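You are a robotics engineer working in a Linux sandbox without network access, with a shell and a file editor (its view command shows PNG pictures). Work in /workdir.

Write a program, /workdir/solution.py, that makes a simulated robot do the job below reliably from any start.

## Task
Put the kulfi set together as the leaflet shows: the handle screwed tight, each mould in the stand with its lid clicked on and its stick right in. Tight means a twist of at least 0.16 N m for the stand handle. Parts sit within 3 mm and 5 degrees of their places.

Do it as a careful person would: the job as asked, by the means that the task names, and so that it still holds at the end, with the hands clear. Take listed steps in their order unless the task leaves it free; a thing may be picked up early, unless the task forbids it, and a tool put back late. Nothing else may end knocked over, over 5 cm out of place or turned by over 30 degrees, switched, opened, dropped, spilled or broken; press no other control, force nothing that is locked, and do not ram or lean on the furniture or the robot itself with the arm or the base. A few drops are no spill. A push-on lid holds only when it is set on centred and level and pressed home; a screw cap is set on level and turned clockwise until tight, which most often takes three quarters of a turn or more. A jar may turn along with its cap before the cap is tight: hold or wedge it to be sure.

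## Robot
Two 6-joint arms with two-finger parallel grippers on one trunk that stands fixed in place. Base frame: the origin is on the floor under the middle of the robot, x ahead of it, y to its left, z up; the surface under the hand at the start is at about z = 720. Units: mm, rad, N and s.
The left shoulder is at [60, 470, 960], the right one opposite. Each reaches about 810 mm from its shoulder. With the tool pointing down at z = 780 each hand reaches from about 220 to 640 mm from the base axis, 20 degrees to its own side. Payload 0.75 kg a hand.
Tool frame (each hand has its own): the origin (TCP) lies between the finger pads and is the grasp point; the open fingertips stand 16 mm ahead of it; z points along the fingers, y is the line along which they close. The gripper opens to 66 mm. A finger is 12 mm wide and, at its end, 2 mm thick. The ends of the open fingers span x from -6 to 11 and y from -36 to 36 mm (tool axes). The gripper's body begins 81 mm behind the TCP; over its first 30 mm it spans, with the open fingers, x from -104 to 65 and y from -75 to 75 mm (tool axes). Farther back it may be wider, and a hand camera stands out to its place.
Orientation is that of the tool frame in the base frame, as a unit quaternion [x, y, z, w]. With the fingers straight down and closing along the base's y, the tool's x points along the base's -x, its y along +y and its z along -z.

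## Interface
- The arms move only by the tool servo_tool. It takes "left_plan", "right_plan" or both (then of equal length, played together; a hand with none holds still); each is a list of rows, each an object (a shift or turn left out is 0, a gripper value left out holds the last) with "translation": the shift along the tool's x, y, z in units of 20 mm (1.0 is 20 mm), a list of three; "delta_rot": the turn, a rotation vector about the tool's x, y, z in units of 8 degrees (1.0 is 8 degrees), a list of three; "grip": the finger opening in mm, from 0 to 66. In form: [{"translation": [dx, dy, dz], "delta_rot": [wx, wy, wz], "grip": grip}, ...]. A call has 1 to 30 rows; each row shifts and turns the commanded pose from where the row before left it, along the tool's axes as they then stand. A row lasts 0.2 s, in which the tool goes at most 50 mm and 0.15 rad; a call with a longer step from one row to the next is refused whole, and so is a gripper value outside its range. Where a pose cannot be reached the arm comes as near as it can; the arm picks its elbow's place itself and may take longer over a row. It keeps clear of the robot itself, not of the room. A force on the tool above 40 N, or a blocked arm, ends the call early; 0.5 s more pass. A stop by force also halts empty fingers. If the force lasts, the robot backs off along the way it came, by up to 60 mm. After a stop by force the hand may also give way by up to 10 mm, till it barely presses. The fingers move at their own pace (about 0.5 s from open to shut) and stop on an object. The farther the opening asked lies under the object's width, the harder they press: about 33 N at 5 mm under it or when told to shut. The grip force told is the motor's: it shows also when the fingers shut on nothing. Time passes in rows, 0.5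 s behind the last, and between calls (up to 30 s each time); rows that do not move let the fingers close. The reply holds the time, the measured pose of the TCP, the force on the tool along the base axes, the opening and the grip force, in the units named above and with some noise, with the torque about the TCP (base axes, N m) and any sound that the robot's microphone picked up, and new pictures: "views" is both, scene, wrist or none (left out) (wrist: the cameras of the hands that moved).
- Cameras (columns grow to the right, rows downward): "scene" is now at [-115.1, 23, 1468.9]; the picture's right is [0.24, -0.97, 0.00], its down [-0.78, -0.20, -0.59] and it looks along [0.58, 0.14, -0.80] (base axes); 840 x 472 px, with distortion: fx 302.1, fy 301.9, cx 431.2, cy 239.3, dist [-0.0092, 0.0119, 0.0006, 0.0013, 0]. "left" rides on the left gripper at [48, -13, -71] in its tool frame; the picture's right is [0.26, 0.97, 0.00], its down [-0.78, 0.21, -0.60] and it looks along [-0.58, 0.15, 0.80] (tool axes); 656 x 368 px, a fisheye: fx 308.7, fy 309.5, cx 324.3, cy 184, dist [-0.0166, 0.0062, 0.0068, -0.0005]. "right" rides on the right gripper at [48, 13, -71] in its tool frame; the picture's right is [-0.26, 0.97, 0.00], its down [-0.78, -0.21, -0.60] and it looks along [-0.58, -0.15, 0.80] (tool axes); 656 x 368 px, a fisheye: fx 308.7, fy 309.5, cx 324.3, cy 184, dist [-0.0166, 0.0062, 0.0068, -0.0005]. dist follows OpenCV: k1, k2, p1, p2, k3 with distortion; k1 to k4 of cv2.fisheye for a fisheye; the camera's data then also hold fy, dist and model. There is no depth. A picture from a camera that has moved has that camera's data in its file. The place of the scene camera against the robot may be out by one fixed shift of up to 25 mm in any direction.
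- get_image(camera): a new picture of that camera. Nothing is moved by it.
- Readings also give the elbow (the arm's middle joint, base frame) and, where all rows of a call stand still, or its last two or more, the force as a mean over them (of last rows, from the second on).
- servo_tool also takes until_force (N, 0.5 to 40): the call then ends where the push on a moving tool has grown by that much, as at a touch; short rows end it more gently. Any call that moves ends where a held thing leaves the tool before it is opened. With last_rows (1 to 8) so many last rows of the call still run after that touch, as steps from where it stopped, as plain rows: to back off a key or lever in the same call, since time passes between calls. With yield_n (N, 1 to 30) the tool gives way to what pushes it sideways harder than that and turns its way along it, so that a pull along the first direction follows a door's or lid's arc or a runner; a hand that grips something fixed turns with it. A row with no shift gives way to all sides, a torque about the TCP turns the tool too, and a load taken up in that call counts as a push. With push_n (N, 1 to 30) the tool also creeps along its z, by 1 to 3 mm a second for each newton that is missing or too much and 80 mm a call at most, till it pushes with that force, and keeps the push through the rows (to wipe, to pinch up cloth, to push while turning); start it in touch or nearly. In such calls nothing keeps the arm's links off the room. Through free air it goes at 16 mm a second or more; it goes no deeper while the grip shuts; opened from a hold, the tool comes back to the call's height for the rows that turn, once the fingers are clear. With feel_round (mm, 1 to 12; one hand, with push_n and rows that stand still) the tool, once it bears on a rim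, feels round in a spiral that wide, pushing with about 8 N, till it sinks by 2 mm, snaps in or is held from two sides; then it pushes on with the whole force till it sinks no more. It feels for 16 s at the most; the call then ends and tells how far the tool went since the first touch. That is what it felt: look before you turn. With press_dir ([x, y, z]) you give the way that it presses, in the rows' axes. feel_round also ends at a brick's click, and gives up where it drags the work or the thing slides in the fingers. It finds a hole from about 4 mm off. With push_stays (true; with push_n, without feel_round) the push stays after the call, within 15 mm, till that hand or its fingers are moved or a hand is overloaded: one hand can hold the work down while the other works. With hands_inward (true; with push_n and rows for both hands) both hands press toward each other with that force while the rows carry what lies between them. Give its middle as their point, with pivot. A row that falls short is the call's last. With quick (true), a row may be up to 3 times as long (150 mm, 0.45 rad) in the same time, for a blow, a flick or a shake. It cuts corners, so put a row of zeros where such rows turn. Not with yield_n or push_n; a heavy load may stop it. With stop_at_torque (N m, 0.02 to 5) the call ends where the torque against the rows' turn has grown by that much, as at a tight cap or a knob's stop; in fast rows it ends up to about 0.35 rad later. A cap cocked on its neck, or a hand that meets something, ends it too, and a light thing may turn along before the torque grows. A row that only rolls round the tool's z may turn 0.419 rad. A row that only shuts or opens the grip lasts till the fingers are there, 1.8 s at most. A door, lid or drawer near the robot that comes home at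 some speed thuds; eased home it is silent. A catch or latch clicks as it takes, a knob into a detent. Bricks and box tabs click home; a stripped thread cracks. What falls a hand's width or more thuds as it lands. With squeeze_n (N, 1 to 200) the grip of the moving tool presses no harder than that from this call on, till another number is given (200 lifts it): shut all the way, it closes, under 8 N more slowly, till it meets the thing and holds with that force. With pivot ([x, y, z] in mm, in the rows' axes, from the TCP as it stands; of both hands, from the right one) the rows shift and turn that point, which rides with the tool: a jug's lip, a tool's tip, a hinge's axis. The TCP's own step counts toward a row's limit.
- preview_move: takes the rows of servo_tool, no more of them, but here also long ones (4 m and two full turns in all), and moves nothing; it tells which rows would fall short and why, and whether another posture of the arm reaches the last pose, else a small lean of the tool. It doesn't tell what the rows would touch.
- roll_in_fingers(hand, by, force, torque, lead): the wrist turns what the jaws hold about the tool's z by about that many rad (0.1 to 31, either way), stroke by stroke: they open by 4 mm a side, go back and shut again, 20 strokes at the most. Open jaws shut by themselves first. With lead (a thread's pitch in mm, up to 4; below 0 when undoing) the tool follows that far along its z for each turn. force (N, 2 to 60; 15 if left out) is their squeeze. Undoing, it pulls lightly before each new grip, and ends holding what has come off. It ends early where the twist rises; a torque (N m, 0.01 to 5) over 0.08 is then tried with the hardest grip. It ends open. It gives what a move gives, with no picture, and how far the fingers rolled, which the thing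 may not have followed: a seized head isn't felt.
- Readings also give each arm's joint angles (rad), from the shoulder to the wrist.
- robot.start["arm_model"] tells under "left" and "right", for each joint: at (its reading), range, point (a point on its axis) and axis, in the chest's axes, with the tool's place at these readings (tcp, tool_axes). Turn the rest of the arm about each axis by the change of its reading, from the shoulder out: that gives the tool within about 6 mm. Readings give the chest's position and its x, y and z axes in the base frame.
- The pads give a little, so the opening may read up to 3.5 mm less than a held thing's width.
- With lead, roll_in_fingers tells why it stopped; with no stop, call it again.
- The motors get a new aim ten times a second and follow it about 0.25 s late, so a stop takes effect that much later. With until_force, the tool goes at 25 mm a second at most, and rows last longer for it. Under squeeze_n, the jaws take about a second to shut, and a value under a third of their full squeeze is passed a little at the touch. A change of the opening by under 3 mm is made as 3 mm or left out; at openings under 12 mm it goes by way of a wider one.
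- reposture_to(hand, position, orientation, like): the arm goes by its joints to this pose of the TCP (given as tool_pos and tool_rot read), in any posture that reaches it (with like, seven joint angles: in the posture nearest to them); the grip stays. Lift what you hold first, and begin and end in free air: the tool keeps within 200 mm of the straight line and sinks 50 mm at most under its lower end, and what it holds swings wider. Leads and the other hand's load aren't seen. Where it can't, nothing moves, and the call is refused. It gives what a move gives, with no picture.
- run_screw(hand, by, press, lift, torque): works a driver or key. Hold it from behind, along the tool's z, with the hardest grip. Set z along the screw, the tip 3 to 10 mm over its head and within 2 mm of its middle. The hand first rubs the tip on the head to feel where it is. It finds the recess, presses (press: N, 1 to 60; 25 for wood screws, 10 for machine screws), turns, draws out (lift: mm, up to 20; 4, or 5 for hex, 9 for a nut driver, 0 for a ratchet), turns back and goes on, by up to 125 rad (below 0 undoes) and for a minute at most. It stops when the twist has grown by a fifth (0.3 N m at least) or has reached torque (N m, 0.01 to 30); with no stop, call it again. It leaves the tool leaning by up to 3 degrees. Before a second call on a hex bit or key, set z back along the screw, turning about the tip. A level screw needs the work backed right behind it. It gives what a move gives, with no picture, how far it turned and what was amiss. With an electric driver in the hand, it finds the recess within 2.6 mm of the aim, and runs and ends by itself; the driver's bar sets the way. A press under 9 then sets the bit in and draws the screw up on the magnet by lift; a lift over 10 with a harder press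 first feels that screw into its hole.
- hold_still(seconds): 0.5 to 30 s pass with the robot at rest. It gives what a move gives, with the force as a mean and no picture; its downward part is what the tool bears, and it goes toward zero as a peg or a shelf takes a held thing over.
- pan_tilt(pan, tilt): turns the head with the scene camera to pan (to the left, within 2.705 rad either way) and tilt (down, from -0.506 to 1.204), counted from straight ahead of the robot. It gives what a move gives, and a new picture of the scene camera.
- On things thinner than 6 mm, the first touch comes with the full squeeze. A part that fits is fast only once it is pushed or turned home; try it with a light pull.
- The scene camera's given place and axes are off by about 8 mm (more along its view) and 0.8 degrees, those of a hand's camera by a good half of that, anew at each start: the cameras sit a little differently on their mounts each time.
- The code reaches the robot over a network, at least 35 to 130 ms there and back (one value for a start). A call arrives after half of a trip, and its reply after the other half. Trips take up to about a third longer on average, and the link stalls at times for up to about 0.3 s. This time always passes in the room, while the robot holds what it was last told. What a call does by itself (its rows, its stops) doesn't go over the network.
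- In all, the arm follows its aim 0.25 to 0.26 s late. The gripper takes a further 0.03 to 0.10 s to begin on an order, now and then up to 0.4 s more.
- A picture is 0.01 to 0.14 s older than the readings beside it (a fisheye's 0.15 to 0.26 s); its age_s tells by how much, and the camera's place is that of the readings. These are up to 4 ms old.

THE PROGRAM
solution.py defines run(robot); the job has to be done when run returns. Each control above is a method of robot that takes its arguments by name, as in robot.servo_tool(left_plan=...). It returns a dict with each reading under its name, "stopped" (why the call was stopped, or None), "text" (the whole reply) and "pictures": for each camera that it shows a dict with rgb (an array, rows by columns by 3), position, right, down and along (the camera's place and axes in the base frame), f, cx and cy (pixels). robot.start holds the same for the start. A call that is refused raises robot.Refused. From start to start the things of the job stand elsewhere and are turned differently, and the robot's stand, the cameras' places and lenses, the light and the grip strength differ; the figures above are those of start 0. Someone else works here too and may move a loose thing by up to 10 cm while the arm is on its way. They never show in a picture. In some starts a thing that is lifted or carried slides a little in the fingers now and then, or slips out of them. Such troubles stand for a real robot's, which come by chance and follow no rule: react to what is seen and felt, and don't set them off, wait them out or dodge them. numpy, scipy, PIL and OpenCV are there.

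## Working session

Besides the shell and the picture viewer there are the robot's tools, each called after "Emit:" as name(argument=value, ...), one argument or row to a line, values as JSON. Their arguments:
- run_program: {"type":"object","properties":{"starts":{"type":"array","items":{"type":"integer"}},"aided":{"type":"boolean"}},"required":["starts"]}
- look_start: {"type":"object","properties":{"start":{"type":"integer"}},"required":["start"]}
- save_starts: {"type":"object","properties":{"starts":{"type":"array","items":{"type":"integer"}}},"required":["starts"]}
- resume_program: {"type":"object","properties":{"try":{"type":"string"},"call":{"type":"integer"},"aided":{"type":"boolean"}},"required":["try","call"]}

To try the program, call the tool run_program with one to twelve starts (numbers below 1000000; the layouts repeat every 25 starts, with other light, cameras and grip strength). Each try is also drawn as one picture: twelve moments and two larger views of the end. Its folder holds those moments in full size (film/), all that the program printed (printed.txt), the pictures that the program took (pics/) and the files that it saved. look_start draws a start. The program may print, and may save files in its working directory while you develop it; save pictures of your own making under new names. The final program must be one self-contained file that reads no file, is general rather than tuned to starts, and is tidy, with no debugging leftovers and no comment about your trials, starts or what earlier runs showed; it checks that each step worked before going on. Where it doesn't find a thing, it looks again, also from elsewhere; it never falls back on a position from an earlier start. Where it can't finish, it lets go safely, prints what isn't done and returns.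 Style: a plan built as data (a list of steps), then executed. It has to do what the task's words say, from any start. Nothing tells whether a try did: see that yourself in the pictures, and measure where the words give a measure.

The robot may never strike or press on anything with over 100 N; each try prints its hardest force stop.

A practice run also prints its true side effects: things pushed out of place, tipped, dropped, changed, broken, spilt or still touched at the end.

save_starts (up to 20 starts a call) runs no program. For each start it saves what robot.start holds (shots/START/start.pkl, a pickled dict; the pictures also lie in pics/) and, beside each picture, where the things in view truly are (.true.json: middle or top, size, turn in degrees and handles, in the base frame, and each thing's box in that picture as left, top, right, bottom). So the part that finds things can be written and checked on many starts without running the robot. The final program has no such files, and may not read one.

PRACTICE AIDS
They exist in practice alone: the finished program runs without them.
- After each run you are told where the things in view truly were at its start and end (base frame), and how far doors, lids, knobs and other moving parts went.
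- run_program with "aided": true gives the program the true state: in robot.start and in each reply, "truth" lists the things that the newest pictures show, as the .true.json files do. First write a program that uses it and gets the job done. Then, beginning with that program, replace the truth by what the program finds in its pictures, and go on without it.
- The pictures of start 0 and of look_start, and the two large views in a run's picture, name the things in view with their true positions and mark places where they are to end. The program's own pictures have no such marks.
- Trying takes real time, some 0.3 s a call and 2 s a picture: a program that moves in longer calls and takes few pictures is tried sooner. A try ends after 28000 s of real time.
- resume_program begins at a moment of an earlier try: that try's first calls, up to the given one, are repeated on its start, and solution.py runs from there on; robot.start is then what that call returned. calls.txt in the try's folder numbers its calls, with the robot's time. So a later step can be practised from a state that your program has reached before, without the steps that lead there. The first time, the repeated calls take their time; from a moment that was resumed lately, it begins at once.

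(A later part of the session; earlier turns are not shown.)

```bash
cd /workdir && cat src/kin.py src/cam.py src/fit.py
```

```text
import numpy as np
import cv2
from scipy.spatial import ConvexHull
from scipy.spatial.transform import Rotation

# ---------------------------------------------------------------- geometry

UP = np.array([0.0, 0.0, 1.0])
DOWN = np.diag([-1.0, 1.0, -1.0])
HANDS = ("left", "right")
MIRROR = {"left": np.array([-1.0, 1, 1, -1, 1, -1]), "right": np.ones(6)}
SHOULDER = {"left": np.array([60.0, 470.0, 960.0]), "right": np.array([60.0, -470.0, 960.0])}
UPPER_ARM = np.array([59.55, 0.0, 300.0])
FOREARM = 300.0
WRIST_TO_TCP = 199.75
Q_LOW = np.array([-3.05, -1.81, 0.035, -3.05, -1.83, -3.05])
Q_HIGH = np.array([3.05, 1.22, 3.10, 3.05, 2.19, 3.05])


def unit(v):
    return v / np.linalg.norm(v)


def wrap(a, period=2 * np.pi):
    return (a + period / 2) % period - period / 2


def rot(v):
    return cv2.Rodrigues(np.array(v, float))[0]


def rotvec(R):
    return Rotation.from_matrix(R).as_rotvec()


def rot_y(a):
    c, s = np.cos(a), np.sin(a)
    return np.array([[c, 0, s], [0, 1, 0], [-s, 0, c]])


def rot_z(a):
    c, s = np.cos(a), np.sin(a)
    return np.array([[c, -s, 0], [s, c, 0], [0, 0, 1]])


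def pose(p=(0, 0, 0), R=np.eye(3)):
    T = np.eye(4)
    T[:3, :3], T[:3, 3] = R, p
    return T


def inv(T):
    return pose(-T[:3, :3].T @ T[:3, 3], T[:3, :3].T)


def apply(T, points):
    return np.asarray(points, float) @ T[:3, :3].T + T[:3, 3]


def nudge(T, d):
    """T shifted by d[:3] and turned about its own origin by d[3:], both in the outer axes."""
    return pose(T[:3, 3] + d[:3], rot(d[3:]) @ T[:3, :3])


def difference(A, B):
    """The d for which nudge(B, d) is A."""
    return np.r_[A[:3, 3] - B[:3, 3], rotvec(A[:3, :3] @ B[:3, :3].T)]


def hand_axes(heading, lean):
    """Tool axes with the fingers down, leaning by lean toward heading; the camera trails."""
    return rot_z(heading) @ rot_y(-lean) @ DOWN


# ---------------------------------------------------------------- arm kinematics

def chain(hand, q):
    """Tool pose, joint points and joint axes; q counts as on the right arm."""
    R1 = rot_z(q[0])
    R2 = R1 @ rot_y(q[1])
    R3 = R2 @ rot_y(q[2])
    R4 = R3 @ rot_z(q[3])
    R5 = R4 @ rot_y(q[4])
    shoulder = SHOULDER[hand]
    elbow = shoulder + R2 @ UPPER_ARM
    wrist = elbow + R3[:, 2] * FOREARM
    tool = pose(wrist + R5[:, 2] * WRIST_TO_TCP, R5 @ rot_z(q[5]))
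    points = np.array([shoulder, shoulder, elbow, wrist, wrist, wrist])
    axes = np.array([UP, R1[:, 1], R1[:, 1], R3[:, 2], R4[:, 1], R5[:, 2]])
    return tool, points, axes


def forward(hand, q):
    return chain(hand, q)[0]


def jacobian(hand, q):
    tool, points, axes = chain(hand, q)
    return np.vstack([np.cross(axes, tool[:3, 3] - points).T, axes.T])


def wrist_reach(hand, T):
    return np.linalg.norm(T[:3, 3] - WRIST_TO_TCP * T[:3, 2] - SHOULDER[hand])


def inverse(hand, T):
    """Joint angles for a tool pose with the elbow up and the wrist unflipped, or None."""
    w = T[:3, 3] - WRIST_TO_TCP * T[:3, 2] - SHOULDER[hand]
    upper, offset = np.linalg.norm(UPPER_ARM), np.arctan2(UPPER_ARM[0], UPPER_ARM[2])
    c = (w @ w - upper ** 2 - FOREARM ** 2) / (2 * upper * FOREARM)
    if abs(c) >= 1:
        return None
    bend = np.arccos(c)
    q1 = np.arctan2(w[1], w[0])
    q2 = np.arctan2(np.hypot(w[0], w[1]), w[2]) - np.arctan2(FOREARM * np.sin(bend), upper + FOREARM * c) - offset
    q3 = bend + offset
    W = (rot_z(q1) @ rot_y(q2 + q3)).T @ T[:3, :3]
    q = np.array([q1, q2, q3, np.arctan2(W[1, 2], W[0, 2]), np.arccos(np.clip(W[2, 2], -1, 1)),
                  np.arctan2(W[2, 1], -W[2, 0])])
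    return q if np.all((q > Q_LOW) & (q < Q_HIGH)) else None
from kin import *  #dev
# ---------------------------------------------------------------- pictures

CHANNELS = np.array([[1 / 3, 1 / 3, 1 / 3], [0.7, 0.0, -0.7], [-0.5, 1.0, -0.5]], np.float32)


class Picture:
    """One picture with its lens; camera axes are right, down, along."""

    def __init__(self, data):
        self.rgb = np.asarray(data["rgb"])
        self.height, self.width = self.rgb.shape[:2]
        self.focal = np.array([data["f"], data.get("fy", data["f"])])
        self.centre = np.array([data["cx"], data["cy"]])
        self.dist = np.array(data["dist"], float)
        self.fisheye = data["model"] == "fisheye"
        axes = np.column_stack([data["right"], data["down"], data["along"]])
        self.given = pose(data["position"], Rotation.from_matrix(axes).as_matrix())
        colour = self.rgb.astype(np.float32)
        lit = colour.mean(2) > 12
        colour *= 80.0 / max(np.median(colour[lit].mean(1)), 25.0) if lit.any() else 1.0
        self.channels = cv2.GaussianBlur(colour @ CHANNELS.T, (0, 0), 0.6)

    def sample(self, uv, image=None):
        image = self.channels if image is None else image
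        uv = np.asarray(uv, np.float32)
        flat = uv.reshape(len(uv), -1, 2)
        got = cv2.remap(image, flat[..., 0], flat[..., 1], cv2.INTER_LINEAR, borderMode=cv2.BORDER_REPLICATE)
        return got.reshape(uv.shape[:-1] + image.shape[2:])

    def shows(self, uv, margin=3):
        inside = np.all((uv > margin) & (uv < np.array([self.width, self.height]) - 1 - margin), axis=-1)
        if self.fisheye:
            inside &= np.linalg.norm((uv - self.centre) / self.focal, axis=-1) < 1.04
        return inside

    def project(self, X):
        """Pixels of points given in the camera's axes."""
        k = self.dist
        if self.fisheye:
            r = np.maximum(np.hypot(X[..., 0], X[..., 1]), 1e-9)
            t = np.minimum(np.arctan2(r, X[..., 2]), 1.5)
            t2 = t * t
            scale = t * (1 + t2 * (k[0] + t2 * (k[1] + t2 * (k[2] + t2 * k[3])))) / r
            return X[..., :2] * scale[..., None] * self.focal + self.centre
        xy = X[..., :2] / np.maximum(X[..., 2:], 1e-6)
        return self._distort(xy) * self.focal + self.centre

    def _distort(self, xy):
        k, x, y = self.dist, xy[..., 0], xy[..., 1]
        r2 = x * x + y * y
        radial = 1 + r2 * (k[0] + r2 * (k[1] + r2 * k[4]))
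        return np.stack([x * radial + 2 * k[2] * x * y + k[3] * (r2 + 2 * x * x),
                         y * radial + k[2] * (r2 + 2 * y * y) + 2 * k[3] * x * y], -1)

    def rays(self, uv):
        """Unit rays in the camera's axes through pixels."""
        seen = (np.asarray(uv, float) - self.centre) / self.focal
        k = self.dist
        if self.fisheye:
            bent = np.maximum(np.linalg.norm(seen, axis=-1, keepdims=True), 1e-9)
            t = bent
            for _ in range(6):
                t2 = t * t
                t = bent / (1 + t2 * (k[0] + t2 * (k[1] + t2 * (k[2] + t2 * k[3]))))
            return np.concatenate([seen / bent * np.sin(t), np.cos(t)], -1)
        xy = seen
        for _ in range(6):
            xy = xy + seen - self._distort(xy)
        d = np.concatenate([xy, np.ones_like(xy[..., :1])], -1)
        return d / np.linalg.norm(d, axis=-1, keepdims=True)
from cam import *  #dev
# ---------------------------------------------------------------- finding edges of known shapes

# What an edge looks like from inside to outside, as weights on brightness, warmth and greenness.
ANY = (0.0, 0.0, 0.0)
LIGHTER, DARKER = (1.0, 0.0, 0.0), (-1.0, 0.0, 0.0)
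LESS_ORANGE, MORE_ORANGE = (0.0, -0.7, 0.0), (0.3, 0.6, 0.0)
LESS_GREEN = (0.0, 0.0, -1.0)


class Shape:
    """Edges and solids of a thing in its own axes: z up its middle, the origin at its foot."""

    def __init__(self):
        self.edges = np.zeros((0, 12))
        self.cones = []
        self.outlines = []
        self.hulls = []

    def _add(self, points, tangents, outward, cue):
        self.edges = np.vstack([self.edges, edge_rows(points, tangents, outward, cue)])

    def circle(self, r, z, cue=ANY, at=(0, 0), count=48):
        a = np.arange(count) * 2 * np.pi / count
        radial = np.column_stack([np.cos(a), np.sin(a), 0 * a])
        self._add(np.array([at[0], at[1], z]) + r * radial, np.cross(UP, radial), radial, cue)

    def line(self, a, b, cue=ANY, outward=UP, count=20):
        a, b = np.array(a, float), np.array(b, float)
        self._add(np.linspace(a, b, count + 2)[1:-1], unit(b - a), outward, cue)

    def cone(self, r0, z0, r1, z1, cue=None, at=(0, 0), bore=0.0, count=12):
        self.cones.append((at[0], at[1], r0, z0, r1, z1, bore))
        if cue is not None:
            self.outlines.append((np.array([at[0], at[1], 0.0]), r0, z0, r1, z1, cue, count))

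    def hull(self, corners):
        self.hulls.append(np.unique(ConvexHull(corners).equations.round(5), axis=0))

    def edges_from(self, eye):
        """All edges, with the outlines that the round parts have when seen from eye."""
        rows = [self.edges]
        for at, r0, z0, r1, z1, cue, count in self.outlines:
            slope, d = (r1 - r0) / (z1 - z0), eye - at
            c = (r0 + slope * (d[2] - z0)) / max(np.hypot(d[0], d[1]), 1e-6)
            if abs(c) < 1:
                for a in np.arctan2(d[1], d[0]) + np.arccos(c) * np.array([1, -1]):
                    radial = np.array([np.cos(a), np.sin(a), 0])
                    points = np.linspace(at + r0 * radial + z0 * UP, at + r1 * radial + z1 * UP, count + 2)[1:-1]
                    rows.append(edge_rows(points, unit(UP + slope * radial), radial, cue))
        return np.vstack(rows)

    def hides(self, eye, points, margin):
        """Whether the solids, grown by margin, lie between eye and each point."""
        ray = points - eye
        hidden = np.zeros(len(points), bool)
        dz = np.where(np.abs(ray[:, 2]) < 1e-6, 1e-6, ray[:, 2])
        for x, y, r0, z0, r1, z1, bore in self.cones:
            ta, tb = (z0 - margin - eye[2]) / dz, (z1 + margin - eye[2]) / dz
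            t0, t1 = np.maximum(np.minimum(ta, tb), 0), np.minimum(np.maximum(ta, tb), 1)
            slope, o = (r1 - r0) / (z1 - z0), eye[:2] - (x, y)
            ra, rb = r0 + margin + slope * (eye[2] - z0), slope * dz
            dd, od = (ray[:, :2] ** 2).sum(1), ray[:, :2] @ o
            a, b, c = dd - rb * rb, od - ra * rb, o @ o - ra * ra
            nearest = np.clip(-b / np.where(np.abs(a) < 1e-9, 1e-9, a), t0, t1)
            hit = (t0 < t1) & np.any([a * t * t + 2 * b * t + c < 0 for t in (t0, t1, nearest)], axis=0)
            if bore:
                hit &= np.any([dd * t * t + 2 * od * t + o @ o > (bore - margin) ** 2 for t in (t0, t1)], axis=0)
            hidden |= hit
        for planes in self.hulls:
            rate = ray @ planes[:, :3].T
            t = (margin - planes[:, 3] - planes[:, :3] @ eye) / np.where(np.abs(rate) < 1e-9, 1e-9, rate)
            enter, leave = np.where(rate <= -1e-9, t, 0).max(1), np.where(rate > -1e-9, t, 1).min(1)
            hidden |= np.maximum(enter, 0) < np.minimum(leave, 1)
        return hidden


def edge_rows(points, tangents, outward, cue):
    return np.hstack([np.broadcast_to(np.array(v, float), points.shape) for v in (points, tangents, outward, cue)])


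def hidden_by(blockers, X):
    """Whether points in the camera's axes are behind any of the (shape, pose, margin) blockers."""
    hidden = np.zeros(len(X), bool)
    for shape, T, margin in blockers:
        back = inv(T)
        hidden |= shape.hides(back[:3, 3], apply(back, X), margin)
    return hidden


class Outline:
    """The visible edges of a shape at pose T in the camera's axes, and how they move with T."""

    def __init__(self, picture, shape, T, blockers):
        eye = inv(T)[:3, 3]
        rows = shape.edges_from(eye)
        rows = rows[~shape.hides(eye, rows[:, :3], -0.12)]
        X = apply(T, rows[:, :3])
        uv = picture.project(X)
        self.possible = len(rows)
        keep = picture.shows(uv) & (X[:, 2] > 5)
        keep[keep] = ~hidden_by(blockers, X[keep])
        rows, X, uv = rows[keep], X[keep], uv[keep]
        slope = np.stack([(picture.project(X + 0.01 * e) - uv) / 0.01 for e in np.eye(3)], -1)
        along = np.einsum("nij,nj->ni", slope, rows[:, 3:6] @ T[:3, :3].T)
        normal = along[:, ::-1] * (1, -1) / np.maximum(np.linalg.norm(along, axis=1, keepdims=True), 1e-9)
        pull = np.einsum("ni,nij->nj", normal, slope)
        side = np.where((pull * (rows[:, 6:9] @ T[:3, :3].T)).sum(1) < 0, -1.0, 1.0)[:, None]
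        self.points, self.uv, self.normal, self.cue = rows[:, :3], uv, normal * side, rows[:, 9:]
        self.arm = X - T[:3, 3]
        self.slope = slope
        self.J = np.hstack([pull * side, np.cross(self.arm, pull * side)])

    def response(self, gradient):
        """Edge strength from 0 to 1 for channel gradients of shape (edges, samples, 3)."""
        signed = np.maximum(np.einsum("nkc,nc->nk", gradient, self.cue), 0)
        return np.where(self.cue.any(1)[:, None], signed, np.linalg.norm(gradient, axis=2))

    def candidates(self, picture, reach, count=5):
        """Offsets along the normals, and strengths from 0 to 1, of the best edges within reach."""
        steps = np.arange(-reach - 1, reach + 1.01, 0.5)
        across = self.uv[:, None] + steps[None, :, None] * self.normal[:, None]
        tangent = self.normal[:, None, ::-1] * (1, -1)
        profile = sum(picture.sample(across + k * tangent) for k in (-1, 0, 1)) / 3
        strength = self.response(profile[:, 2:] - profile[:, :-2])
        before, here, after = strength[:, :-2], strength[:, 1:-1], strength[:, 2:]
        peak = np.where((here > before) & (here >= after), here, 0)
        offset = steps[2:-2] + 0.25 * (before - after) / np.minimum(before - 2 * here + after, -1e-6)
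        best = np.argsort(-peak, axis=1)[:, :count]
        return np.take_along_axis(offset, best, 1), saturate(np.take_along_axis(peak, best, 1))


def saturate(strength):
    return strength ** 2 / (strength ** 2 + 12.0)


def likely_poses(picture, line, cov, count):
    """The best changes of pose on a grid over all that the covariance allows."""
    pick = np.linspace(0, len(line.uv) - 1, min(len(line.uv), 140)).astype(int)
    root = np.linalg.cholesky(cov + 1e-12 * np.eye(6))
    slope = line.slope[pick]
    flow = np.concatenate([slope, np.cross(line.arm[pick, None], slope)], axis=2) @ root
    _, spread, axes = np.linalg.svd(line.J[pick] @ root / np.sqrt(len(pick)), full_matrices=False)
    step = 1.5
    while np.prod(2 * np.floor(3 * spread / step + 0.4) + 1) > 30000:
        step *= 1.15
    ticks = [np.arange(-n, n + 1) * step / max(s, 1e-9) for s in spread for n in [np.floor(3 * s / step + 0.4)]]
    grid = np.stack(np.meshgrid(*ticks, indexing="ij"), -1).reshape(-1, len(ticks))
    grid = grid[(grid ** 2).sum(1) < 14]
    if len(grid) == 1:
        return [np.zeros(6)], step
    moved = line.uv[pick, None] + (flow @ (grid @ axes).T).transpose(0, 2, 1)
    smooth = cv2.GaussianBlur(picture.channels, (0, 0), 0.5 * step)
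    half = line.normal[pick, None] * 0.7 * step
    gradient = picture.sample(moved + half, smooth) - picture.sample(moved - half, smooth)
    cue = line.cue[pick]
    signed = np.maximum(np.einsum("nkc,nc->nk", gradient, cue), 0)
    strength = np.where(cue.any(1)[:, None], signed, np.linalg.norm(gradient, axis=2))
    score = (strength / (strength + 15)).mean(0) - 0.004 * (grid ** 2).sum(1)
    found = []
    for _ in range(count):
        best = grid[np.argmax(score)]
        found.append(root @ (best @ axes))
        score[np.linalg.norm((grid - best) * spread, axis=1) < 1.6 * step] = -9
        if score.max() < -8:
            break
    return found, step


class Fit:
    """A shape's pose drawn onto the picture's edges from a first guess, held near a prior."""

    def __init__(self, picture, shape, T, prior, cov, blockers, blur):
        self.T, self.support, self.count, self.score = T, 0.0, 0, -np.inf
        stiffness = np.linalg.inv(cov + 1e-12 * np.eye(6))
        for widths in ((blur, 0.8 * blur, 0.6 * blur, 1.0, 0.8), (0.9, 0.7, 0.6, 0.6, 0.6)):
            line = Outline(picture, shape, self.T, blockers)
            if len(line.uv) < 8:
                return
            offset, strength = line.candidates(picture, np.ceil(2.5 * widths[0]))
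            known, change = difference(self.T, prior), np.zeros(6)
            trust = min(1.0, 60 / len(offset)) / 0.4 ** 2
            for width in widths:
                miss = offset - (line.J @ change)[:, None]
                near = strength * np.exp(-0.5 * (miss / width) ** 2)
                share = near / (near.sum(1, keepdims=True) + 0.2)
                self.information = trust * (line.J.T * share.sum(1)) @ line.J
                pull = trust * line.J.T @ (share * miss).sum(1)
                change += np.linalg.solve(self.information + stiffness, pull - stiffness @ (known + change))
            self.T = nudge(self.T, change)
        off = difference(self.T, prior)
        self.line, self.share, self.miss = line, share, miss
        self.count, self.support = len(offset), near.max(1).mean()
        self.surprise = off @ stiffness @ off
        self.pull = stiffness @ off
        self.score = self.support - 0.004 * self.surprise


def locate(picture, shape, prior, cov, blockers, tries=4):
    """The best Fit of a shape that is expected at prior with covariance cov, or None if out of view."""
    line = Outline(picture, shape, prior, blockers)
    if len(line.uv) < 12:
        return None
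    starts, step = likely_poses(picture, line, cov, tries)
    fits = [Fit(picture, shape, nudge(prior, d), prior, cov, blockers, step) for d in starts]
    best = max(fits, key=lambda f: f.score)
    return best if best.count else None
```

```bash
cd /workdir && cat src/shapes.py src/parts.py src/world.py src/arm.py src/exp2.py
```

```text
from fit import *  #dev
# ---------------------------------------------------------------- the things and the hand, in mm

PLATE, PLATE_TOP = 73.2, 6.1
RING_SPACING, RING_RADIUS, RING_TOP = 60.0, 23.7, 53.8
HUB_TOP, STUD_TOP = 53.6, 68.0
SEATS = [RING_SPACING * np.array([np.cos(a), np.sin(a), 0]) for a in np.radians([45, 135, 225, 315])]


def stand_shape():
    s = Shape()
    corners = [unit(seat) * PLATE * np.sqrt(2) for seat in SEATS]
    for i, seat in enumerate(SEATS):
        a, b, at = corners[i], corners[i - 1], seat[:2]
        s.line(a + PLATE_TOP * UP, b + PLATE_TOP * UP, count=36)
        for r, z in ((RING_RADIUS, RING_TOP), (RING_RADIUS, 48.3), (19.5, RING_TOP), (18.15, 48.3)):
            s.circle(r, z, at=at, count=40)
        s.cone(RING_RADIUS, 48.3, RING_RADIUS, RING_TOP, at=at, bore=19.5)
        s.circle(16.0, 9.0, at=at, count=20)
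        s.circle(13.0, 9.0, at=at, count=20)
        s.cone(16.0, PLATE_TOP, 16.0, 9.0, at=at, bore=13.0)
        out = unit(seat)
        sides = [k * 3.85 * np.cross(UP, out) + z * UP for k in (1, -1) for z in (49.6, 52.0)]
        for side in sides:
            s.line(12 * out + side, 36 * out + side, count=5)
        s.hull([r * out + side for r in (0, 37) for side in sides])
    s.hull(corners + [c + PLATE_TOP * UP for c in corners])
    s.cone(11.0, PLATE_TOP, 11.0, HUB_TOP, ANY, count=8)
    s.circle(11.0, HUB_TOP, count=20)
    s.cone(3.0, HUB_TOP, 3.0, STUD_TOP, ANY, count=4)
    s.circle(3.0, STUD_TOP, count=12)
    return s


def finger_points(points, width, side):
    return (np.array(points, float) + (0, width / 2, 0)) * (1, side, 1)


def finger_edges(width):
    """The ridges of both fingers that a hand camera sees against the room, in tool axes."""
    s = Shape()
    for side in (1, -1):
        far_tip, far, tip, outer_tip, outer, inner, back = corners = finger_points(
            [(-3.5, 0.2, 17), (-25.3, 6.2, -45), (6.6, 0.2, 17), (6.6, 1.9, 17), (16.8, 23.2, -33),
             (16.3, 3.3, -33), (-25.3, 25, -45)], width, side)
        s.line(far_tip, far, LIGHTER, (-1, -side, 0), 24)
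        s.line(outer_tip, outer, LIGHTER, (1, side, 1), 24)
        s.line(far_tip, tip, LIGHTER, (0, -side, 1), 8)
        s.line(tip, outer_tip, LIGHTER, (0, 0, 1), 2)
        s.hull(corners)
    return s


def finger_solids(width):
    s = Shape()
    for side in (1, -1):
        s.hull(finger_points([(-3.5, 0, 17), (6.6, 0, 17), (-3.5, 2, 17), (6.6, 2, 17), (-25, 6, -45),
                              (-25, 28, -45), (18, 25, -38), (17, 3.5, -38)], width, side))
        s.hull(finger_points([(x, y, z) for x, z, out in ((18, -37, 25), (25, -44, 27), (27, -55, 29), (20, -80, 42),
                                                          (-28, -80, 42), (-22, -37, 25)) for y in (4, out)],
                             width, side))
    return s
from shapes import *  #dev
MOULD_P=dict(r0=12.5,r1=21,ri=19.8,h=90)
def mould_shape(p=MOULD_P,arg=None):
    s=Shape(); s.cone(p['r0'],0,p['r1'],p['h'],ANY,count=12)
    s.circle(p['r1'],p['h'],DARKER); s.circle(p['ri'],p['h'],LIGHTER); s.circle(p['r0'],0,count=16)
    return s
LID_P=dict(r=24.5,h=14,rb=8,hb=22,rh=4)
def lid_shape(p=LID_P,arg=None):
    s=Shape(); s.cone(p['r'],0,p['r'],p['h'],LESS_ORANGE,count=3); s.circle(p['r'],0,LESS_ORANGE); s.circle(p['r'],p['h'])
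    s.cone(p['rb'],p['h'],p['rb'],p['hb']); s.circle(p['rb'],p['hb'],count=20); s.circle(p['rb'],p['h'],count=20); s.circle(p['rh'],p['hb'],MORE_ORANGE,count=16)
    return s
STICK_P=dict(r=3,rg=6.5,z=70,h=114)
def stick_shape(p=STICK_P,arg=None):
    s=Shape(); s.cone(p['r'],0,p['r'],p['z'],LESS_GREEN,count=16); s.cone(p['rg'],p['z'],p['rg'],p['h'],LESS_GREEN)
    s.circle(p['rg'],p['h'],LESS_GREEN,count=16); s.circle(p['rg'],p['z'],LESS_GREEN,count=16); s.circle(p['r'],0,LESS_GREEN,count=12)
    return s
HANDLE_P=dict(rs=9,hs=18,rr=4,hc=23,rk=14,zk=111,h=129)
def handle_shape(p=HANDLE_P,arg=None):
    s=Shape(); s.cone(p['rs'],0,p['rs'],p['hs'],ANY,count=4); s.circle(p['rs'],0,count=16); s.circle(p['rs'],p['hs'],count=24)
    s.cone(p['rr'],p['hs'],p['rr'],p['zk'],ANY,count=14); s.cone(p['rk'],p['zk'],p['rk'],p['h'],LIGHTER,count=4)
    s.circle(p['rk'],p['h'],LIGHTER,count=32); s.circle(p['rk'],p['zk'],LIGHTER,count=32)
    return s
from parts import *  #dev
# ---------------------------------------------------------------- one estimate of everything

TABLE_Z = 720.0
FIXED = np.array([0.02, 0.02, 0.02, 1e-4, 1e-4, 1e-4])
JOINT_OFFSET = np.array([0.02, 0.02, 0.025, 0.045, 0.045, 0.045])
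JOINT_FLEX = np.array([1e-5, 0.001, 0.002, 0.005, 0.005, 1e-5])
JOINT_SLACK = np.array([0.0007, 0.0007, 0.001, 0.0015, 0.0015, 0.0015])


def carried(offset):
    """How a pose at offset from a frame's origin changes when that frame is nudged."""
    A = np.eye(6)
    A[:3, 3:] = np.cross(np.eye(3), offset).T
    return A


def turned(R):
    return np.kron(np.eye(2), R)


def gravity_torques(hand, q):
    tool, points, axes = chain(hand, q)
    shoulder, elbow, wrist = points[1:4]
    masses = ((0.8, shoulder + 0.7 * (elbow - shoulder), 2), (0.75, elbow + 0.6 * (wrist - elbow), 3),
              (0.9, wrist + 90 * tool[:3, 2], 6))
    torques = np.zeros(6)
    for mass, centre, count in masses:
        torques[:count] += (np.cross(centre - points, -9.81e-3 * mass * UP) * axes).sum(1)[:count]
    return torques


class Frame:
    """A pose on a parent frame whose error is part of the estimate."""

    def __init__(self, world, parent, T, sigma):
        self.world, self.parent, self.T = world, parent, T
        self.slots = world.add(self, sigma)

    def shift(self, d):
        self.T = nudge(self.T, d)

    def place(self):
        """The pose in the base frame and its derivative by all errors of the estimate."""
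        above, J = self.parent.place() if self.parent else (np.eye(4), np.zeros((6, len(self.world.cov))))
        T = above @ self.T
        J = carried(T[:3, 3] - above[:3, 3]) @ J
        J[:, self.slots] += turned(above[:3, :3])
        return T, J

    @property
    def at(self):
        return self.parent.at @ self.T if self.parent else self.T

    def loosen(self, sigma):
        self.world.cov[self.slots, self.slots] += np.diag(np.square(sigma))

    def reset(self, parent, T, sigma):
        self.parent, self.T = parent, T
        self.world.cov[self.slots, :] = self.world.cov[:, self.slots] = 0
        self.loosen(sigma)

    def attach(self, parent, sigma):
        """Ride on another frame from now on, with sigma of new doubt."""
        self.T, J = self.world.relative(parent, self)
        self.parent = parent
        change = np.eye(len(self.world.cov))
        change[self.slots] = J
        self.world.cov = change @ self.world.cov @ change.T
        self.loosen(sigma)


class Tool:
    """Where a tool truly is: the joint readings plus offsets, flex under weight and a wandering rest."""

    def __init__(self, world, hand, q):
        self.world, self.hand, self.q = world, hand, q
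        self.errors = np.zeros(18)
        self.slots = world.add(self, np.r_[JOINT_OFFSET, JOINT_FLEX, JOINT_SLACK])

    def shift(self, d):
        self.errors += d

    def error_terms(self, q):
        return np.hstack([np.eye(6), np.diag(gravity_torques(self.hand, q)), np.eye(6)])

    def true_joints(self, q):
        return q + self.error_terms(q) @ self.errors

    def motor_joints(self, T):
        q = inverse(self.hand, T)
        return None if q is None else q - self.error_terms(q) @ self.errors

    @property
    def at(self):
        return forward(self.hand, self.true_joints(self.q))

    def place(self):
        q = self.true_joints(self.q)
        J = np.zeros((6, len(self.world.cov)))
        J[:, self.slots] = jacobian(self.hand, q) @ self.error_terms(self.q)
        return forward(self.hand, q), J

    def moved_to(self, q):
        kept = np.exp(-np.linalg.norm(q - self.q) / 0.6 - 0.01)
        slack = slice(self.slots.stop - 6, self.slots.stop)
        self.q = q
        self.errors[12:] *= kept
        self.world.cov[slack, :] *= kept
        self.world.cov[:, slack] *= kept
        self.world.cov[slack, slack] += (1 - kept ** 2) * np.diag(JOINT_SLACK ** 2)


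class World:
    """A Kalman filter over the arms' and cameras' errors and the places of all things."""

    def __init__(self):
        self.cov = np.zeros((0, 0))
        self.members = []
        self.table = Frame(self, None, pose([0, 0, TABLE_Z]), np.r_[0.01, 0.01, 3.0, 5e-4, 5e-4, 1e-5])

    def add(self, member, sigma):
        n = len(self.cov)
        self.cov = np.pad(self.cov, (0, len(sigma)))
        self.cov[n:, n:] = np.diag(np.square(sigma))
        self.members.append(member)
        return slice(n, n + len(sigma))

    def relative(self, viewer, frame):
        """The pose of frame in the viewer's axes and its derivative."""
        (V, Jv), (T, Jt) = viewer.place(), frame.place()
        return inv(V) @ T, turned(V[:3, :3].T) @ (Jt - carried(T[:3, 3] - V[:3, 3]) @ Jv)

    def learn(self, J, expected_cov, change, information):
        """Take in that a pose with derivative J was best explained after the given change."""
        stiffness = np.linalg.inv(expected_cov)
        gain = self.cov @ J.T @ stiffness
        step = gain @ change
        for member in self.members:
            member.shift(step[member.slots])
        self.cov = self.cov - gain @ (expected_cov - np.linalg.inv(stiffness + information)) @ gain.T
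        self.cov = (self.cov + self.cov.T) / 2

    def expect(self, camera, frame):
        T, J = self.relative(camera, frame)
        ray, distance = unit(T[:3, 3]), np.linalg.norm(T[:3, 3])
        floor = np.diag([(0.05 + 0.0005 * distance) ** 2] * 3 + [0.002 ** 2] * 3)
        floor[:3, :3] += np.outer(ray, ray) * (0.003 * distance) ** 2
        return T, J, J @ self.cov @ J.T + floor
from world import *  #dev
# ---------------------------------------------------------------- moving a soft arm exactly

FRICTION = np.array([0.0045, 0.0135, 0.0095, 0.003, 0.004, 0.0035])
SAG = np.array([0.0, -0.004, 0.0, 0.0, 0.002, 0.0])
STILL = np.array([0.0005, 0.0006, 0.0008, 0.0012, 0.0012, 0.004])
OPEN = 66.0


class Trouble(Exception):
    """A step did not go as it should."""


def read_joints(reply, hand):
    """Joint angles, refined with the finer readings of the tool's and the elbow's places."""
    read = np.delete(reply[hand + "_joint angles"], 2) * MIRROR[hand]
    tool = pose(reply[hand + "_tool_pos"], Rotation.from_quat(reply[hand + "_tool_rot"]).as_matrix())
    T, points, axes = chain(hand, read)
    weight = np.repeat([10.0, 1250.0], 3)
    elbow = np.zeros((3, 6))
    elbow[:, :2] = np.cross(axes[:2], points[2] - points[0]).T
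    A = np.vstack([jacobian(hand, read) * weight[:, None], 10 * elbow, 2500 * np.eye(6)])
    b = np.r_[difference(tool, T) * weight, 10 * (reply[hand + "_elbow"] - points[2]), np.zeros(6)]
    return read + np.linalg.lstsq(A, b, rcond=None)[0]


def between(A, B, step=25.0, turn=0.1):
    """Evenly spaced poses from just after A to B."""
    d = difference(B, A)
    n = int(max(1, np.ceil(np.linalg.norm(d[:3]) / step), np.ceil(np.linalg.norm(d[3:]) / turn)))
    return [nudge(A, d * (i + 1) / n) for i in range(n)]


class Arm:
    """One arm. Each joint sticks until its aim leads it far enough, so the aim is given that lead."""

    def __init__(self, robot, world, hand, on_reply):
        self.robot, self.hand, self.on_reply = robot, hand, on_reply
        self.tool = Tool(world, hand, read_joints(robot.start, hand))
        self.aim = forward(hand, self.tool.q)
        self.lead = {1: SAG + FRICTION, -1: SAG - FRICTION}
        self.width = robot.start[hand + "_gripper_width"]
        mount = inv(self.aim) @ Picture(robot.start["pictures"][hand]).given
        self.camera = Frame(world, self.tool, mount, np.repeat([3.8, 0.006], 3))
        self.held = None
        self.reply = robot.start

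    @property
    def at(self):
        return self.tool.at

    def read(self, reply):
        self.tool.moved_to(read_joints(reply, self.hand))
        self.width = reply[self.hand + "_gripper_width"]
        self.reply = reply

    def send(self, aims, rest=1, grip=None, **options):
        """Play tool aims as rows, split where a row or a call would be too long."""
        rows, aim = [], self.aim
        for target in aims:
            for T in between(aim, target, 45.0, 0.14):
                step = inv(aim) @ T
                rows.append({"translation": (step[:3, 3] / 20).tolist(),
                             "delta_rot": (rotvec(step[:3, :3]) / np.radians(8)).tolist()})
                aim = T
        rows += [{"translation": [0.0, 0.0, 0.0]} for _ in range(rest)]
        if grip is not None:
            rows[0]["grip"] = float(np.clip(grip, 0, OPEN))
        for first in range(0, len(rows), 30):
            reply = self.robot.servo_tool(**{self.hand + "_plan": rows[first:first + 30]}, **options)
            self.on_reply(reply)
            if reply["stopped"]:
                print("  stop:", reply["stopped"])  #dev
                self.aim = forward(self.hand, self.tool.q)
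                return reply
        self.aim = aim
        return reply

    def track(self, joints, extra=0.0, **options):
        """Follow joint angles with the friction's lead added; learn that lead from the result."""
        start = last = self.tool.q
        way, aims = np.zeros(6), []
        for q in joints:
            moving = np.abs(q - last) > STILL
            turning = moving & (np.sign(q - last) != way)
            way = np.where(moving, np.sign(q - last), way)
            lead = np.select([way > 0, way < 0], [self.lead[1], self.lead[-1]], (self.lead[1] + self.lead[-1]) / 2)
            if turning[:3].any() and np.abs(q - last).max() > 0.004:
                aims.append(forward(self.hand, last + lead))
            last = np.where(moving, q, last)
            aims.append(forward(self.hand, last + lead + extra))
        reply = self.send(aims, **options)
        self.last_move = (start, last, way, lead)
        return reply

    def learn_lead(self):
        start, goal, way, lead = self.last_move
        short = goal - self.tool.q
        for i in np.flatnonzero(way):
            change = np.clip(0.8 * short[i], -0.012, 0.012)
            if abs(self.tool.q[i] - start[i]) < STILL[i]:
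                change += 0.15 * way[i] * FRICTION[i]
            self.lead[way[i]][i] += change
            self.lead[-way[i]][i] += 0.3 * change
        middle = (self.lead[1] + self.lead[-1]) / 2
        half = np.clip((self.lead[1] - self.lead[-1]) / 2, 0.3 * FRICTION, 2 * FRICTION)
        self.lead = {1: middle + half, -1: middle - half}

    def joints_for(self, poses):
        joints = [self.tool.motor_joints(T) for T in poses]
        if any(q is None for q in joints):
            raise Trouble("a place is out of the %s arm's reach" % self.hand)
        return joints

    def move(self, target, step=25.0, free=True, **options):
        """Straight to a true tool pose."""
        reply = self.track(self.joints_for(between(self.at, target, step)), **options)
        if free and not reply["stopped"]:
            self.learn_lead()
        return reply

    def settle(self, target, point=(0, 0, 0), within=(0.5, 1.0, 0.012), tries=6):
        """Bring a point of the tool to where target has it, within (across, up, angle)."""
        for _ in range(tries):
            miss = apply(target, point) - apply(self.at, point)
            angle = np.linalg.norm(difference(target, self.at)[3:])
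            if np.hypot(miss[0], miss[1]) < within[0] and abs(miss[2]) < within[1] and angle < within[2]:
                return True
            self.move(target, rest=2)
        return False
import pickle
np.set_printoptions(precision=2,suppress=True,linewidth=170)
def run(robot):
    W=World(); arms={}; log=[]
    def on(r):
        for a in arms.values(): a.read(r)
    for h in HANDS: arms[h]=Arm(robot,W,h,on)
    rng=np.random.default_rng(0)
    def snap(h,tag):
        r=robot.get_image(camera=h); log.append(dict(tag=tag,h=h,pic=r['pictures'][h],q=arms[h].tool.q,w=arms[h].width))
    try:
        A=arms['left']; tip=np.array([0,0,100.])
        for k in range(8):
            T=pose([440,200,930]+rng.normal(size=3)*[30,30,5],hand_axes(rng.uniform(-1.5,0.5),rng.uniform(0,0.3)))
            for j in range(3):
                errs=[]
                for i in range(4):
                    A.move(T,rest=2); errs.append(apply(A.at,tip)-apply(T,tip))
                print(k,j,np.ravel(errs).round(1),(difference(A.at,T)[3:]*1e3).round(0))
                T=nudge(T,np.r_[rng.normal(size=2)*1.5,0 if j==0 else -12,0,0,0])
            print('   lead',A.lead[1]*1e3,A.lead[-1]*1e3)
        q=A.tool.q.copy(); T=forward('left',q)
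        r=robot.reposture_to(hand='left',position=T[:3,3].tolist(),orientation=Rotation.from_matrix(T[:3,:3]).as_quat().tolist()); on(r); A.aim=T
        print('reposture',r['time'],(A.tool.q-q)*1e3)
        def views(h,C,n,dist,zmin,lean):
            A=arms[h]; k=0; s=1 if h=='left' else -1
            cam=np.array([47,-13*s,-71.]); view=unit(np.array([-0.58,0.15*s,1.1]))
            for _ in range(3000):
                az=np.arctan2(C[1]-SHOULDER[h][1],C[0]-60)
                R=hand_axes(az+rng.uniform(-1.0,1.0),rng.uniform(*lean)); T=pose(C-R@(cam+view*rng.uniform(*dist)),R)
                low=min(apply(T,p)[2] for p in((0,0,17),(65,0,-60),(30,70,-80),(30,-70,-80)))
                if low<zmin or inverse(h,T) is None or wrist_reach(h,T)>590 or T[0,3]>620: continue
                try: A.move(T,rest=3)
                except Trouble: continue
                snap(h,'view'); k+=1
                if k==n: break
        for h,p in (('left',[466,189,900]),):
            A.move(pose(p,DOWN),rest=3); snap(h,'view')
        views('left',np.array([466,189,760.]),4,(190,260),860,(-0.1,0.5))
        views('left',np.array([540,377,790.]),7,(140,230),865,(-0.1,0.7))
        views('left',np.array([392,331,780.]),7,(130,200),858,(-0.1,0.6))
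        A.move(pose([350,420,980],DOWN))
        B=arms['right']; B.move(pose([400,-50,930],hand_axes(0.9,0.3)))
        views('right',np.array([466,130,760.]),4,(220,300),860,(0.2,0.7))
        views('right',np.array([545,-55,795.]),7,(130,220),852,(0.1,0.8))
        B.move(pose([380,-50,880],hand_axes(0.9,0.3)))
        views('right',np.array([400,4,735.]),7,(110,190),765,(0.0,0.6))
    finally: pickle.dump(log,open('log.pkl','wb'))
```

```bash
cd /workdir && cat dv.py geo.py mont.py build.sh t_cal.py; cat runs/006_start0/printed.txt | tail -30; ls pics shots/0 shots/0/pics start0/pics v | head -80
```

```text
import sys,pickle,glob,json,os
sys.path.insert(0,'/workdir/src')
from fit import *
np.set_printoptions(precision=2,suppress=True,linewidth=170)
def circ(c,r,n=60):
    a=np.linspace(0,2*np.pi,n+1); return np.c_[c[0]+r*np.cos(a),c[1]+r*np.sin(a),np.full(n+1,c[2])]
def line(a,b,n=20): return np.linspace(a,b,n)
def bgr(P,sc=1,gain=1.0):
    im=np.clip(P.rgb[...,::-1]*gain,0,255).astype(np.uint8)
    return cv2.resize(im,None,fx=sc,fy=sc,interpolation=cv2.INTER_CUBIC)
def poly(im,uv,sc,col=(0,255,0)):
    cv2.polylines(im,[np.round(((uv+0.5)*sc-0.5)*16).astype(np.int32)],False,col,1,cv2.LINE_AA,4)
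def dots(im,uv,sc,col=(0,255,0),r=1):
    for p in uv: cv2.circle(im,tuple(np.round(((p+0.5)*sc-0.5)*16).astype(int)),int(16*r),col,-1,cv2.LINE_AA,4)
def grid(ims,cols):
    h=max(i.shape[0] for i in ims); w=max(i.shape[1] for i in ims)
    ims=[cv2.copyMakeBorder(i,0,h-i.shape[0],0,w-i.shape[1],0) for i in ims]
    while len(ims)%cols: ims.append(ims[0]*0)
    return np.vstack([np.hstack(ims[i:i+cols]) for i in range(0,len(ims),cols)])
def lastrun(): return sorted(glob.glob('/workdir/runs/*'),key=lambda s:int(os.path.basename(s).split('_')[0]))[-1]
from dv import *
def refine(build,par,obs,sig,iters=6,verbose=True):
    """obs: dicts pic, prior, cov, blockers, arg ; par: dict; sig: dict prior sigma of free params"""
    keys=list(sig); p0=np.array([par[k] for k in keys],float); p=p0.copy()
    for it in range(iters):
        H=np.diag([1/sig[k]**2 for k in keys]); g=-H@(p-p0); sup=[]
        cur=dict(par,**dict(zip(keys,p)))
        for o in obs:
            sh=build(cur,o.get('arg'))
            f=locate(o['pic'],sh,o['prior'],o['cov'],o['blockers'],tries=6) if it in(0,2) else Fit(o['pic'],sh,o['fit'].T,o['prior'],o['cov'],o['blockers'],1.2)
            o['fit']=f
            if f is None or not f.count: continue
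            sup.append(f.support); eye=inv(f.T)[:3,3]
            line=Outline(o['pic'],sh,f.T,o['blockers']); off,st=line.candidates(o['pic'],3)
            near=st*np.exp(-0.5*(off/(1.0 if it<iters-2 else 0.7))**2); share=near/(near.sum(1,keepdims=True)+0.2)
            allr=sh.edges_from(eye)[:,:3]
            from scipy.spatial import cKDTree
            idx=cKDTree(allr).query(line.points)[1]
            Jp=[]
            for k in keys:
                r2=build(dict(cur,**{k:cur[k]+1e-3}),o.get('arg')).edges_from(eye)[:,:3]
                Jp.append(((((r2-allr)[idx]/1e-3)@f.T[:3,:3].T)*line.J[:,:3]).sum(1))
            J=np.c_[np.array(Jp).T,line.J]; w=share.sum(1)/0.5**2
            A=(J.T*w)@J; b=J.T@(share*off).sum(1)/0.5**2
            S=np.linalg.inv(o['cov']+1e-12*np.eye(6)); n=len(keys)
            A[n:,n:]+=S; b[n:]-=S@difference(f.T,o['prior'])
            K=A[:n,n:]@np.linalg.inv(A[n:,n:]); H+=A[:n,:n]-K@A[n:,:n]; g+=b[:n]-K@b[n:]
        p=p+np.linalg.solve(H,g)
        if verbose and (it==iters-1 or it==0): print(it,np.round(np.mean(sup),3),{k:round(float(v),2) for k,v in zip(keys,p)})
    print('sd',dict(zip(keys,np.sqrt(np.diag(np.linalg.inv(H))).round(2).tolist())))
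    return dict(par,**dict(zip(keys,p)))
def show(pic,f,sc=2,gain=1.2,crop=20):
    im=bgr(pic,sc,gain)
    if f is None or not f.count: return im
    uv=pic.project(apply(f.T,f.line.points)); ok=f.share.sum(1)>0.4
    dots(im,uv[ok],sc,(0,255,0),1); dots(im,uv[~ok],sc,(0,0,255),1)
    if crop:
        a=np.maximum((uv.min(0)-crop)*sc,0).astype(int); b=((uv.max(0)+crop)*sc).astype(int); im=im[a[1]:b[1],a[0]:b[0]].copy()
    cv2.putText(im,'%.2f'%f.support,(3,14),0,0.5,(0,255,255))
    return im
def mount0(h):
    s=1 if h=='left' else -1
    R=np.array([[0.2567*s,-0.7754,-0.5769],[0.9665,0.206*s,0.1531*s],[0,-0.5969,0.8023]])
    return pose([46.9,-12.7*s,-70.75],Rotation.from_matrix(R).as_matrix())
def about(T,pivot,st,sr):
    """cov of nudge(T) when the camera is off by st, sr about pivot (camera axes)"""
    r=T[:3,3]-pivot; A=np.eye(6); A[:3,3:]=-np.array([[0,-r[2],r[1]],[r[2],0,-r[0]],[-r[1],r[0],0]])
    return A@np.diag([st**2]*3+[np.radians(sr)**2]*3)@A.T
import sys,cv2,numpy as np
out=sys.argv[1]; cols=int(sys.argv[2]); sc=float(sys.argv[3]); fs=sys.argv[4:]
ims=[]
for f in fs:
    im=cv2.imread(f); im=cv2.resize(im,None,fx=sc,fy=sc,interpolation=cv2.INTER_CUBIC if sc>1 else cv2.INTER_AREA)
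    cv2.putText(im,f.split('/')[-1],(5,18),0,0.55,(0,255,255),1); ims.append(im)
h=max(i.shape[0] for i in ims); w=max(i.shape[1] for i in ims)
ims=[cv2.copyMakeBorder(i,0,h-i.shape[0],0,w-i.shape[1],0) for i in ims]
while len(ims)%cols: ims.append(ims[0]*0)
cv2.imwrite(out,np.vstack([np.hstack(ims[i:i+cols]) for i in range(0,len(ims),cols)]))
#!/bin/bash
# usage: build.sh file1 file2 ... (in src/, without .py)
cd /workdir; : > solution.py
for f in "$@"; do grep -v '#dev$' src/$f.py >> solution.py; printf '\n\n' >> solution.py; done
python3 -m py_compile solution.py
from geo import *
from scipy.optimize import least_squares
C=[c for c in pickle.load(open('cal0.pkl','rb')) if c['sup']>0.6]; C=[c for c in C if c['tag']=='cal']+C[-1:]
S=pose([466,189,720],rot_z(np.radians(-113))); M=mount0('left'); h='left'
def grav(q):
    T,P,A=chain(h,q); el,wr=P[2],P[3]
    ms=[(0.8,P[1]+0.7*(el-P[1]),1),(0.75,el+0.6*(wr-el),2),(0.9,wr+T[:3,2]*90-T[:3,0]*8,5)]
    return np.array([sum(m*9.81e-3*np.cross(c-P[j],-UP)@A[j] for m,c,k in ms if k>=j) for j in range(6)])
for c in C: c['g']=grav(c['q'])
def model(x,c,mode):
    dq=x[:6].copy()
    if mode>=1: dq=dq+x[18:24]*c['g']
    if mode>=2: dq=dq+x[24:30]*np.tanh(c['g']/0.05)
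    if mode>=3: dq=dq+x[30:36]*np.sin(c['q'])+x[36:42]*np.cos(c['q'])
    return forward(h,c['q']+dq)@nudge(M,x[6:12])
def res(x,mode):
    r=[difference(nudge(S,x[12:18])@inv(c['T']),model(x,c,mode))/([0.4]*3+[0.002]*3) for c in C]
    pr=x/np.r_[[0.05]*6,[4]*3,[0.006]*3,[0.4,0.4,0.2,0.001,0.001,0.006],[0.03]*6,[0.02]*6,[0.03]*12]
    return np.r_[np.ravel(r),pr]
for mode in range(4):
    s=least_squares(res,np.zeros(42),args=(mode,),x_scale='jac'); r=s.fun[:-42].reshape(-1,6)*([0.4]*3+[2]*3)
    x=s.x; print(mode,'rms',r.std(0),'\n off',x[:6]*1e3,'mount',x[6:9],x[9:12]*1e3,'S',x[12:15],'\n comp',x[18:24]*1e3,'bl',x[24:30]*1e3,x[30:]*1e3)
    if mode==0:
        for c in C[:34]:
            true=nudge(S,x[12:18])@inv(c['T'])@inv(nudge(M,x[6:12])); print(c['q'],(inverse(h,true)-c['q'])*1e3,c['g'][1:])
   lead [ 4.02  4.95  9.05 -5.53  0.41  4.56] [ -3.18 -19.65  -6.35  -9.31  -3.59  -2.85]
1 0 [-0.3  0.7 -0.7  0.   0.3 -1.1  0.4 -0.  -0.9  0.5 -0.3  0.3] [-1. -1.  2.]
1 1 [-1.1  0.9 -0.4 -0.6 -0.7  0.3  0.8 -1.5  0.5  0.3  0.4  0.4] [-1.  1. -2.]
1 2 [-1.3  0.9 -0.8 -0.2 -0.  -0.7  0.6 -0.6 -0.1  0.1 -0.3 -0.6] [ 1.  1. -3.]
   lead [ 5.15  2.19 11.18 -8.92 -4.03  9.11] [ -2.96 -24.14  -2.08 -13.36  -8.45  -4.89]
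2 0 [ 0.  -0.6  4.1 -1.4  1.  -1.2  0.6  0.8 -0.6 -0.7  0.1  0.4] [ 1.  0. -1.]
2 1 [ 1.5 -0.4  1.2 -0.1 -0.5  0.7 -0.4 -0.5 -0.6 -1.1 -0.2 -0.1] [ 3.  2. -3.]
2 2 [ 1.1  0.5  1.5  0.3 -0.6 -1.3  0.5  0.7  0.3  0.7  0.4  0.2] [ 2. -2.  3.]
   lead [ 5.17  6.5   3.66 -7.94 -1.9  10.76] [ -1.79 -15.8   -6.24 -15.9   -4.3   -3.24]
3 0 [-0.8  0.4 -0.4 -0.5 -0.  -0.7 -0.5 -1.3  0.1  0.7  0.3  0.4] [ 3. -0. -2.]
3 1 [-0.4 -1.4  0.3 -1.   1.6 -1.   1.5 -0.9  1.2 -1.1  0.3 -0.7] [2. 5. 1.]
3 2 [-2.1  0.6 -0.3 -1.  -0.1 -0.5  0.4 -0.2  0.3  1.1 -0.3  0.3] [-0. -5. -0.]
   lead [ 3.24  5.66  8.83 -9.83 -1.73 10.56] [ -2.09 -17.64  -8.96 -11.63 -11.82   6.41]
4 0 [ 0.2 -1.4  0.9  0.2 -1.3  0.2 -1.2  0.4  0.3  0.9 -0.8 -2.2] [-3.  0. -5.]
4 1 [-0.4 -1.  -0.4 -1.2  0.4 -0.4  0.   0.4 -0.3 -0.1  0.1 -0.3] [ 1.  0. -2.]
4 2 [ 0.6 -0.2  0.3  0.3 -0.2 -0.1 -0.1 -0.1 -0.4  0.4  1.  -0.5] [ 3. -0. -2.]
   lead [ 7.77  3.81  6.41 -6.34 -0.4   8.13] [ -2.74 -22.36  -7.45 -10.99  -4.54  -1.72]
5 0 [ 0.2  0.6  1.9  0.3  0.2  0.  -1.1  0.5  0.3 -0.1 -0.1 -0.9] [ 0.  1. -1.]
5 1 [ 0.5  0.4  1.7  0.7 -2.7  1.1 -0.2  0.3 -1.3 -0.9  0.4 -1.3] [ 1.  2. -0.]
5 2 [ 1.7  0.3  0.9 -0.7 -0.6 -0.2 -0.1 -0.6 -0.  -0.7 -0.3 -0.5] [0. 3. 1.]
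   lead [ 3.5   6.98  1.96 -5.79  0.84  6.94] [ -2.39 -15.49  -8.56  -8.93  -2.18   0.64]
6 0 [ 1.1  0.2 -0.4  1.  -0.1 -0.4 -0.   0.2  1.7 -0.3  0.2 -0.7] [-1. -2. -1.]
6 1 [-1.7 -0.7 -0.  -0.  -1.   1.   1.1 -0.3  0.7  1.2 -0.1  0.1] [-0. -4. -4.]
6 2 [-1.1 -1.2 -1.1  1.  -0.1  1.2 -1.1  0.8 -1.1 -1.1  0.6 -1.1] [ 0.  3. -1.]
   lead [ 3.67 10.68  2.94 -4.96  0.98  7.72] [ -3.38 -17.74  -9.82  -7.95  -3.48  -2.43]
7 0 [-0.5  0.5 -0.3  0.2  0.1 -0.7  0.5  0.   0.9 -1.   0.  -1.3] [ 2.  3. -1.]
7 1 [-0.3  0.7  0.1  0.6  0.1  0.2 -2.   0.7 -2.8 -0.8  1.  -0.3] [ 2.  2. -4.]
7 2 [ 0.5 -0.2  0.3  0.4 -0.5 -0.4  0.4 -0.5  0.4 -0.1 -0.2  0.3] [-0. -0. -1.]
   lead [ 5.01  8.04  4.39 -7.66  0.44  8.94] [ -3.46 -15.69 -10.34 -12.65  -3.47  -0.53]
reposture 139.6 [ 0.21  6.51  1.84 -0.11  1.81  0.03]
pics:

shots/0:
pics
start.pkl

shots/0/pics:
000_left.json
000_left.png
000_left.true.json
000_right.json
000_right.png
000_right.true.json
000_scene.json
000_scene.png
000_scene.true.json

start0/pics:
000_left.json
000_left.png
000_right.json
000_right.png
000_scene.json
000_scene.png

v:
a.png
b.png
```

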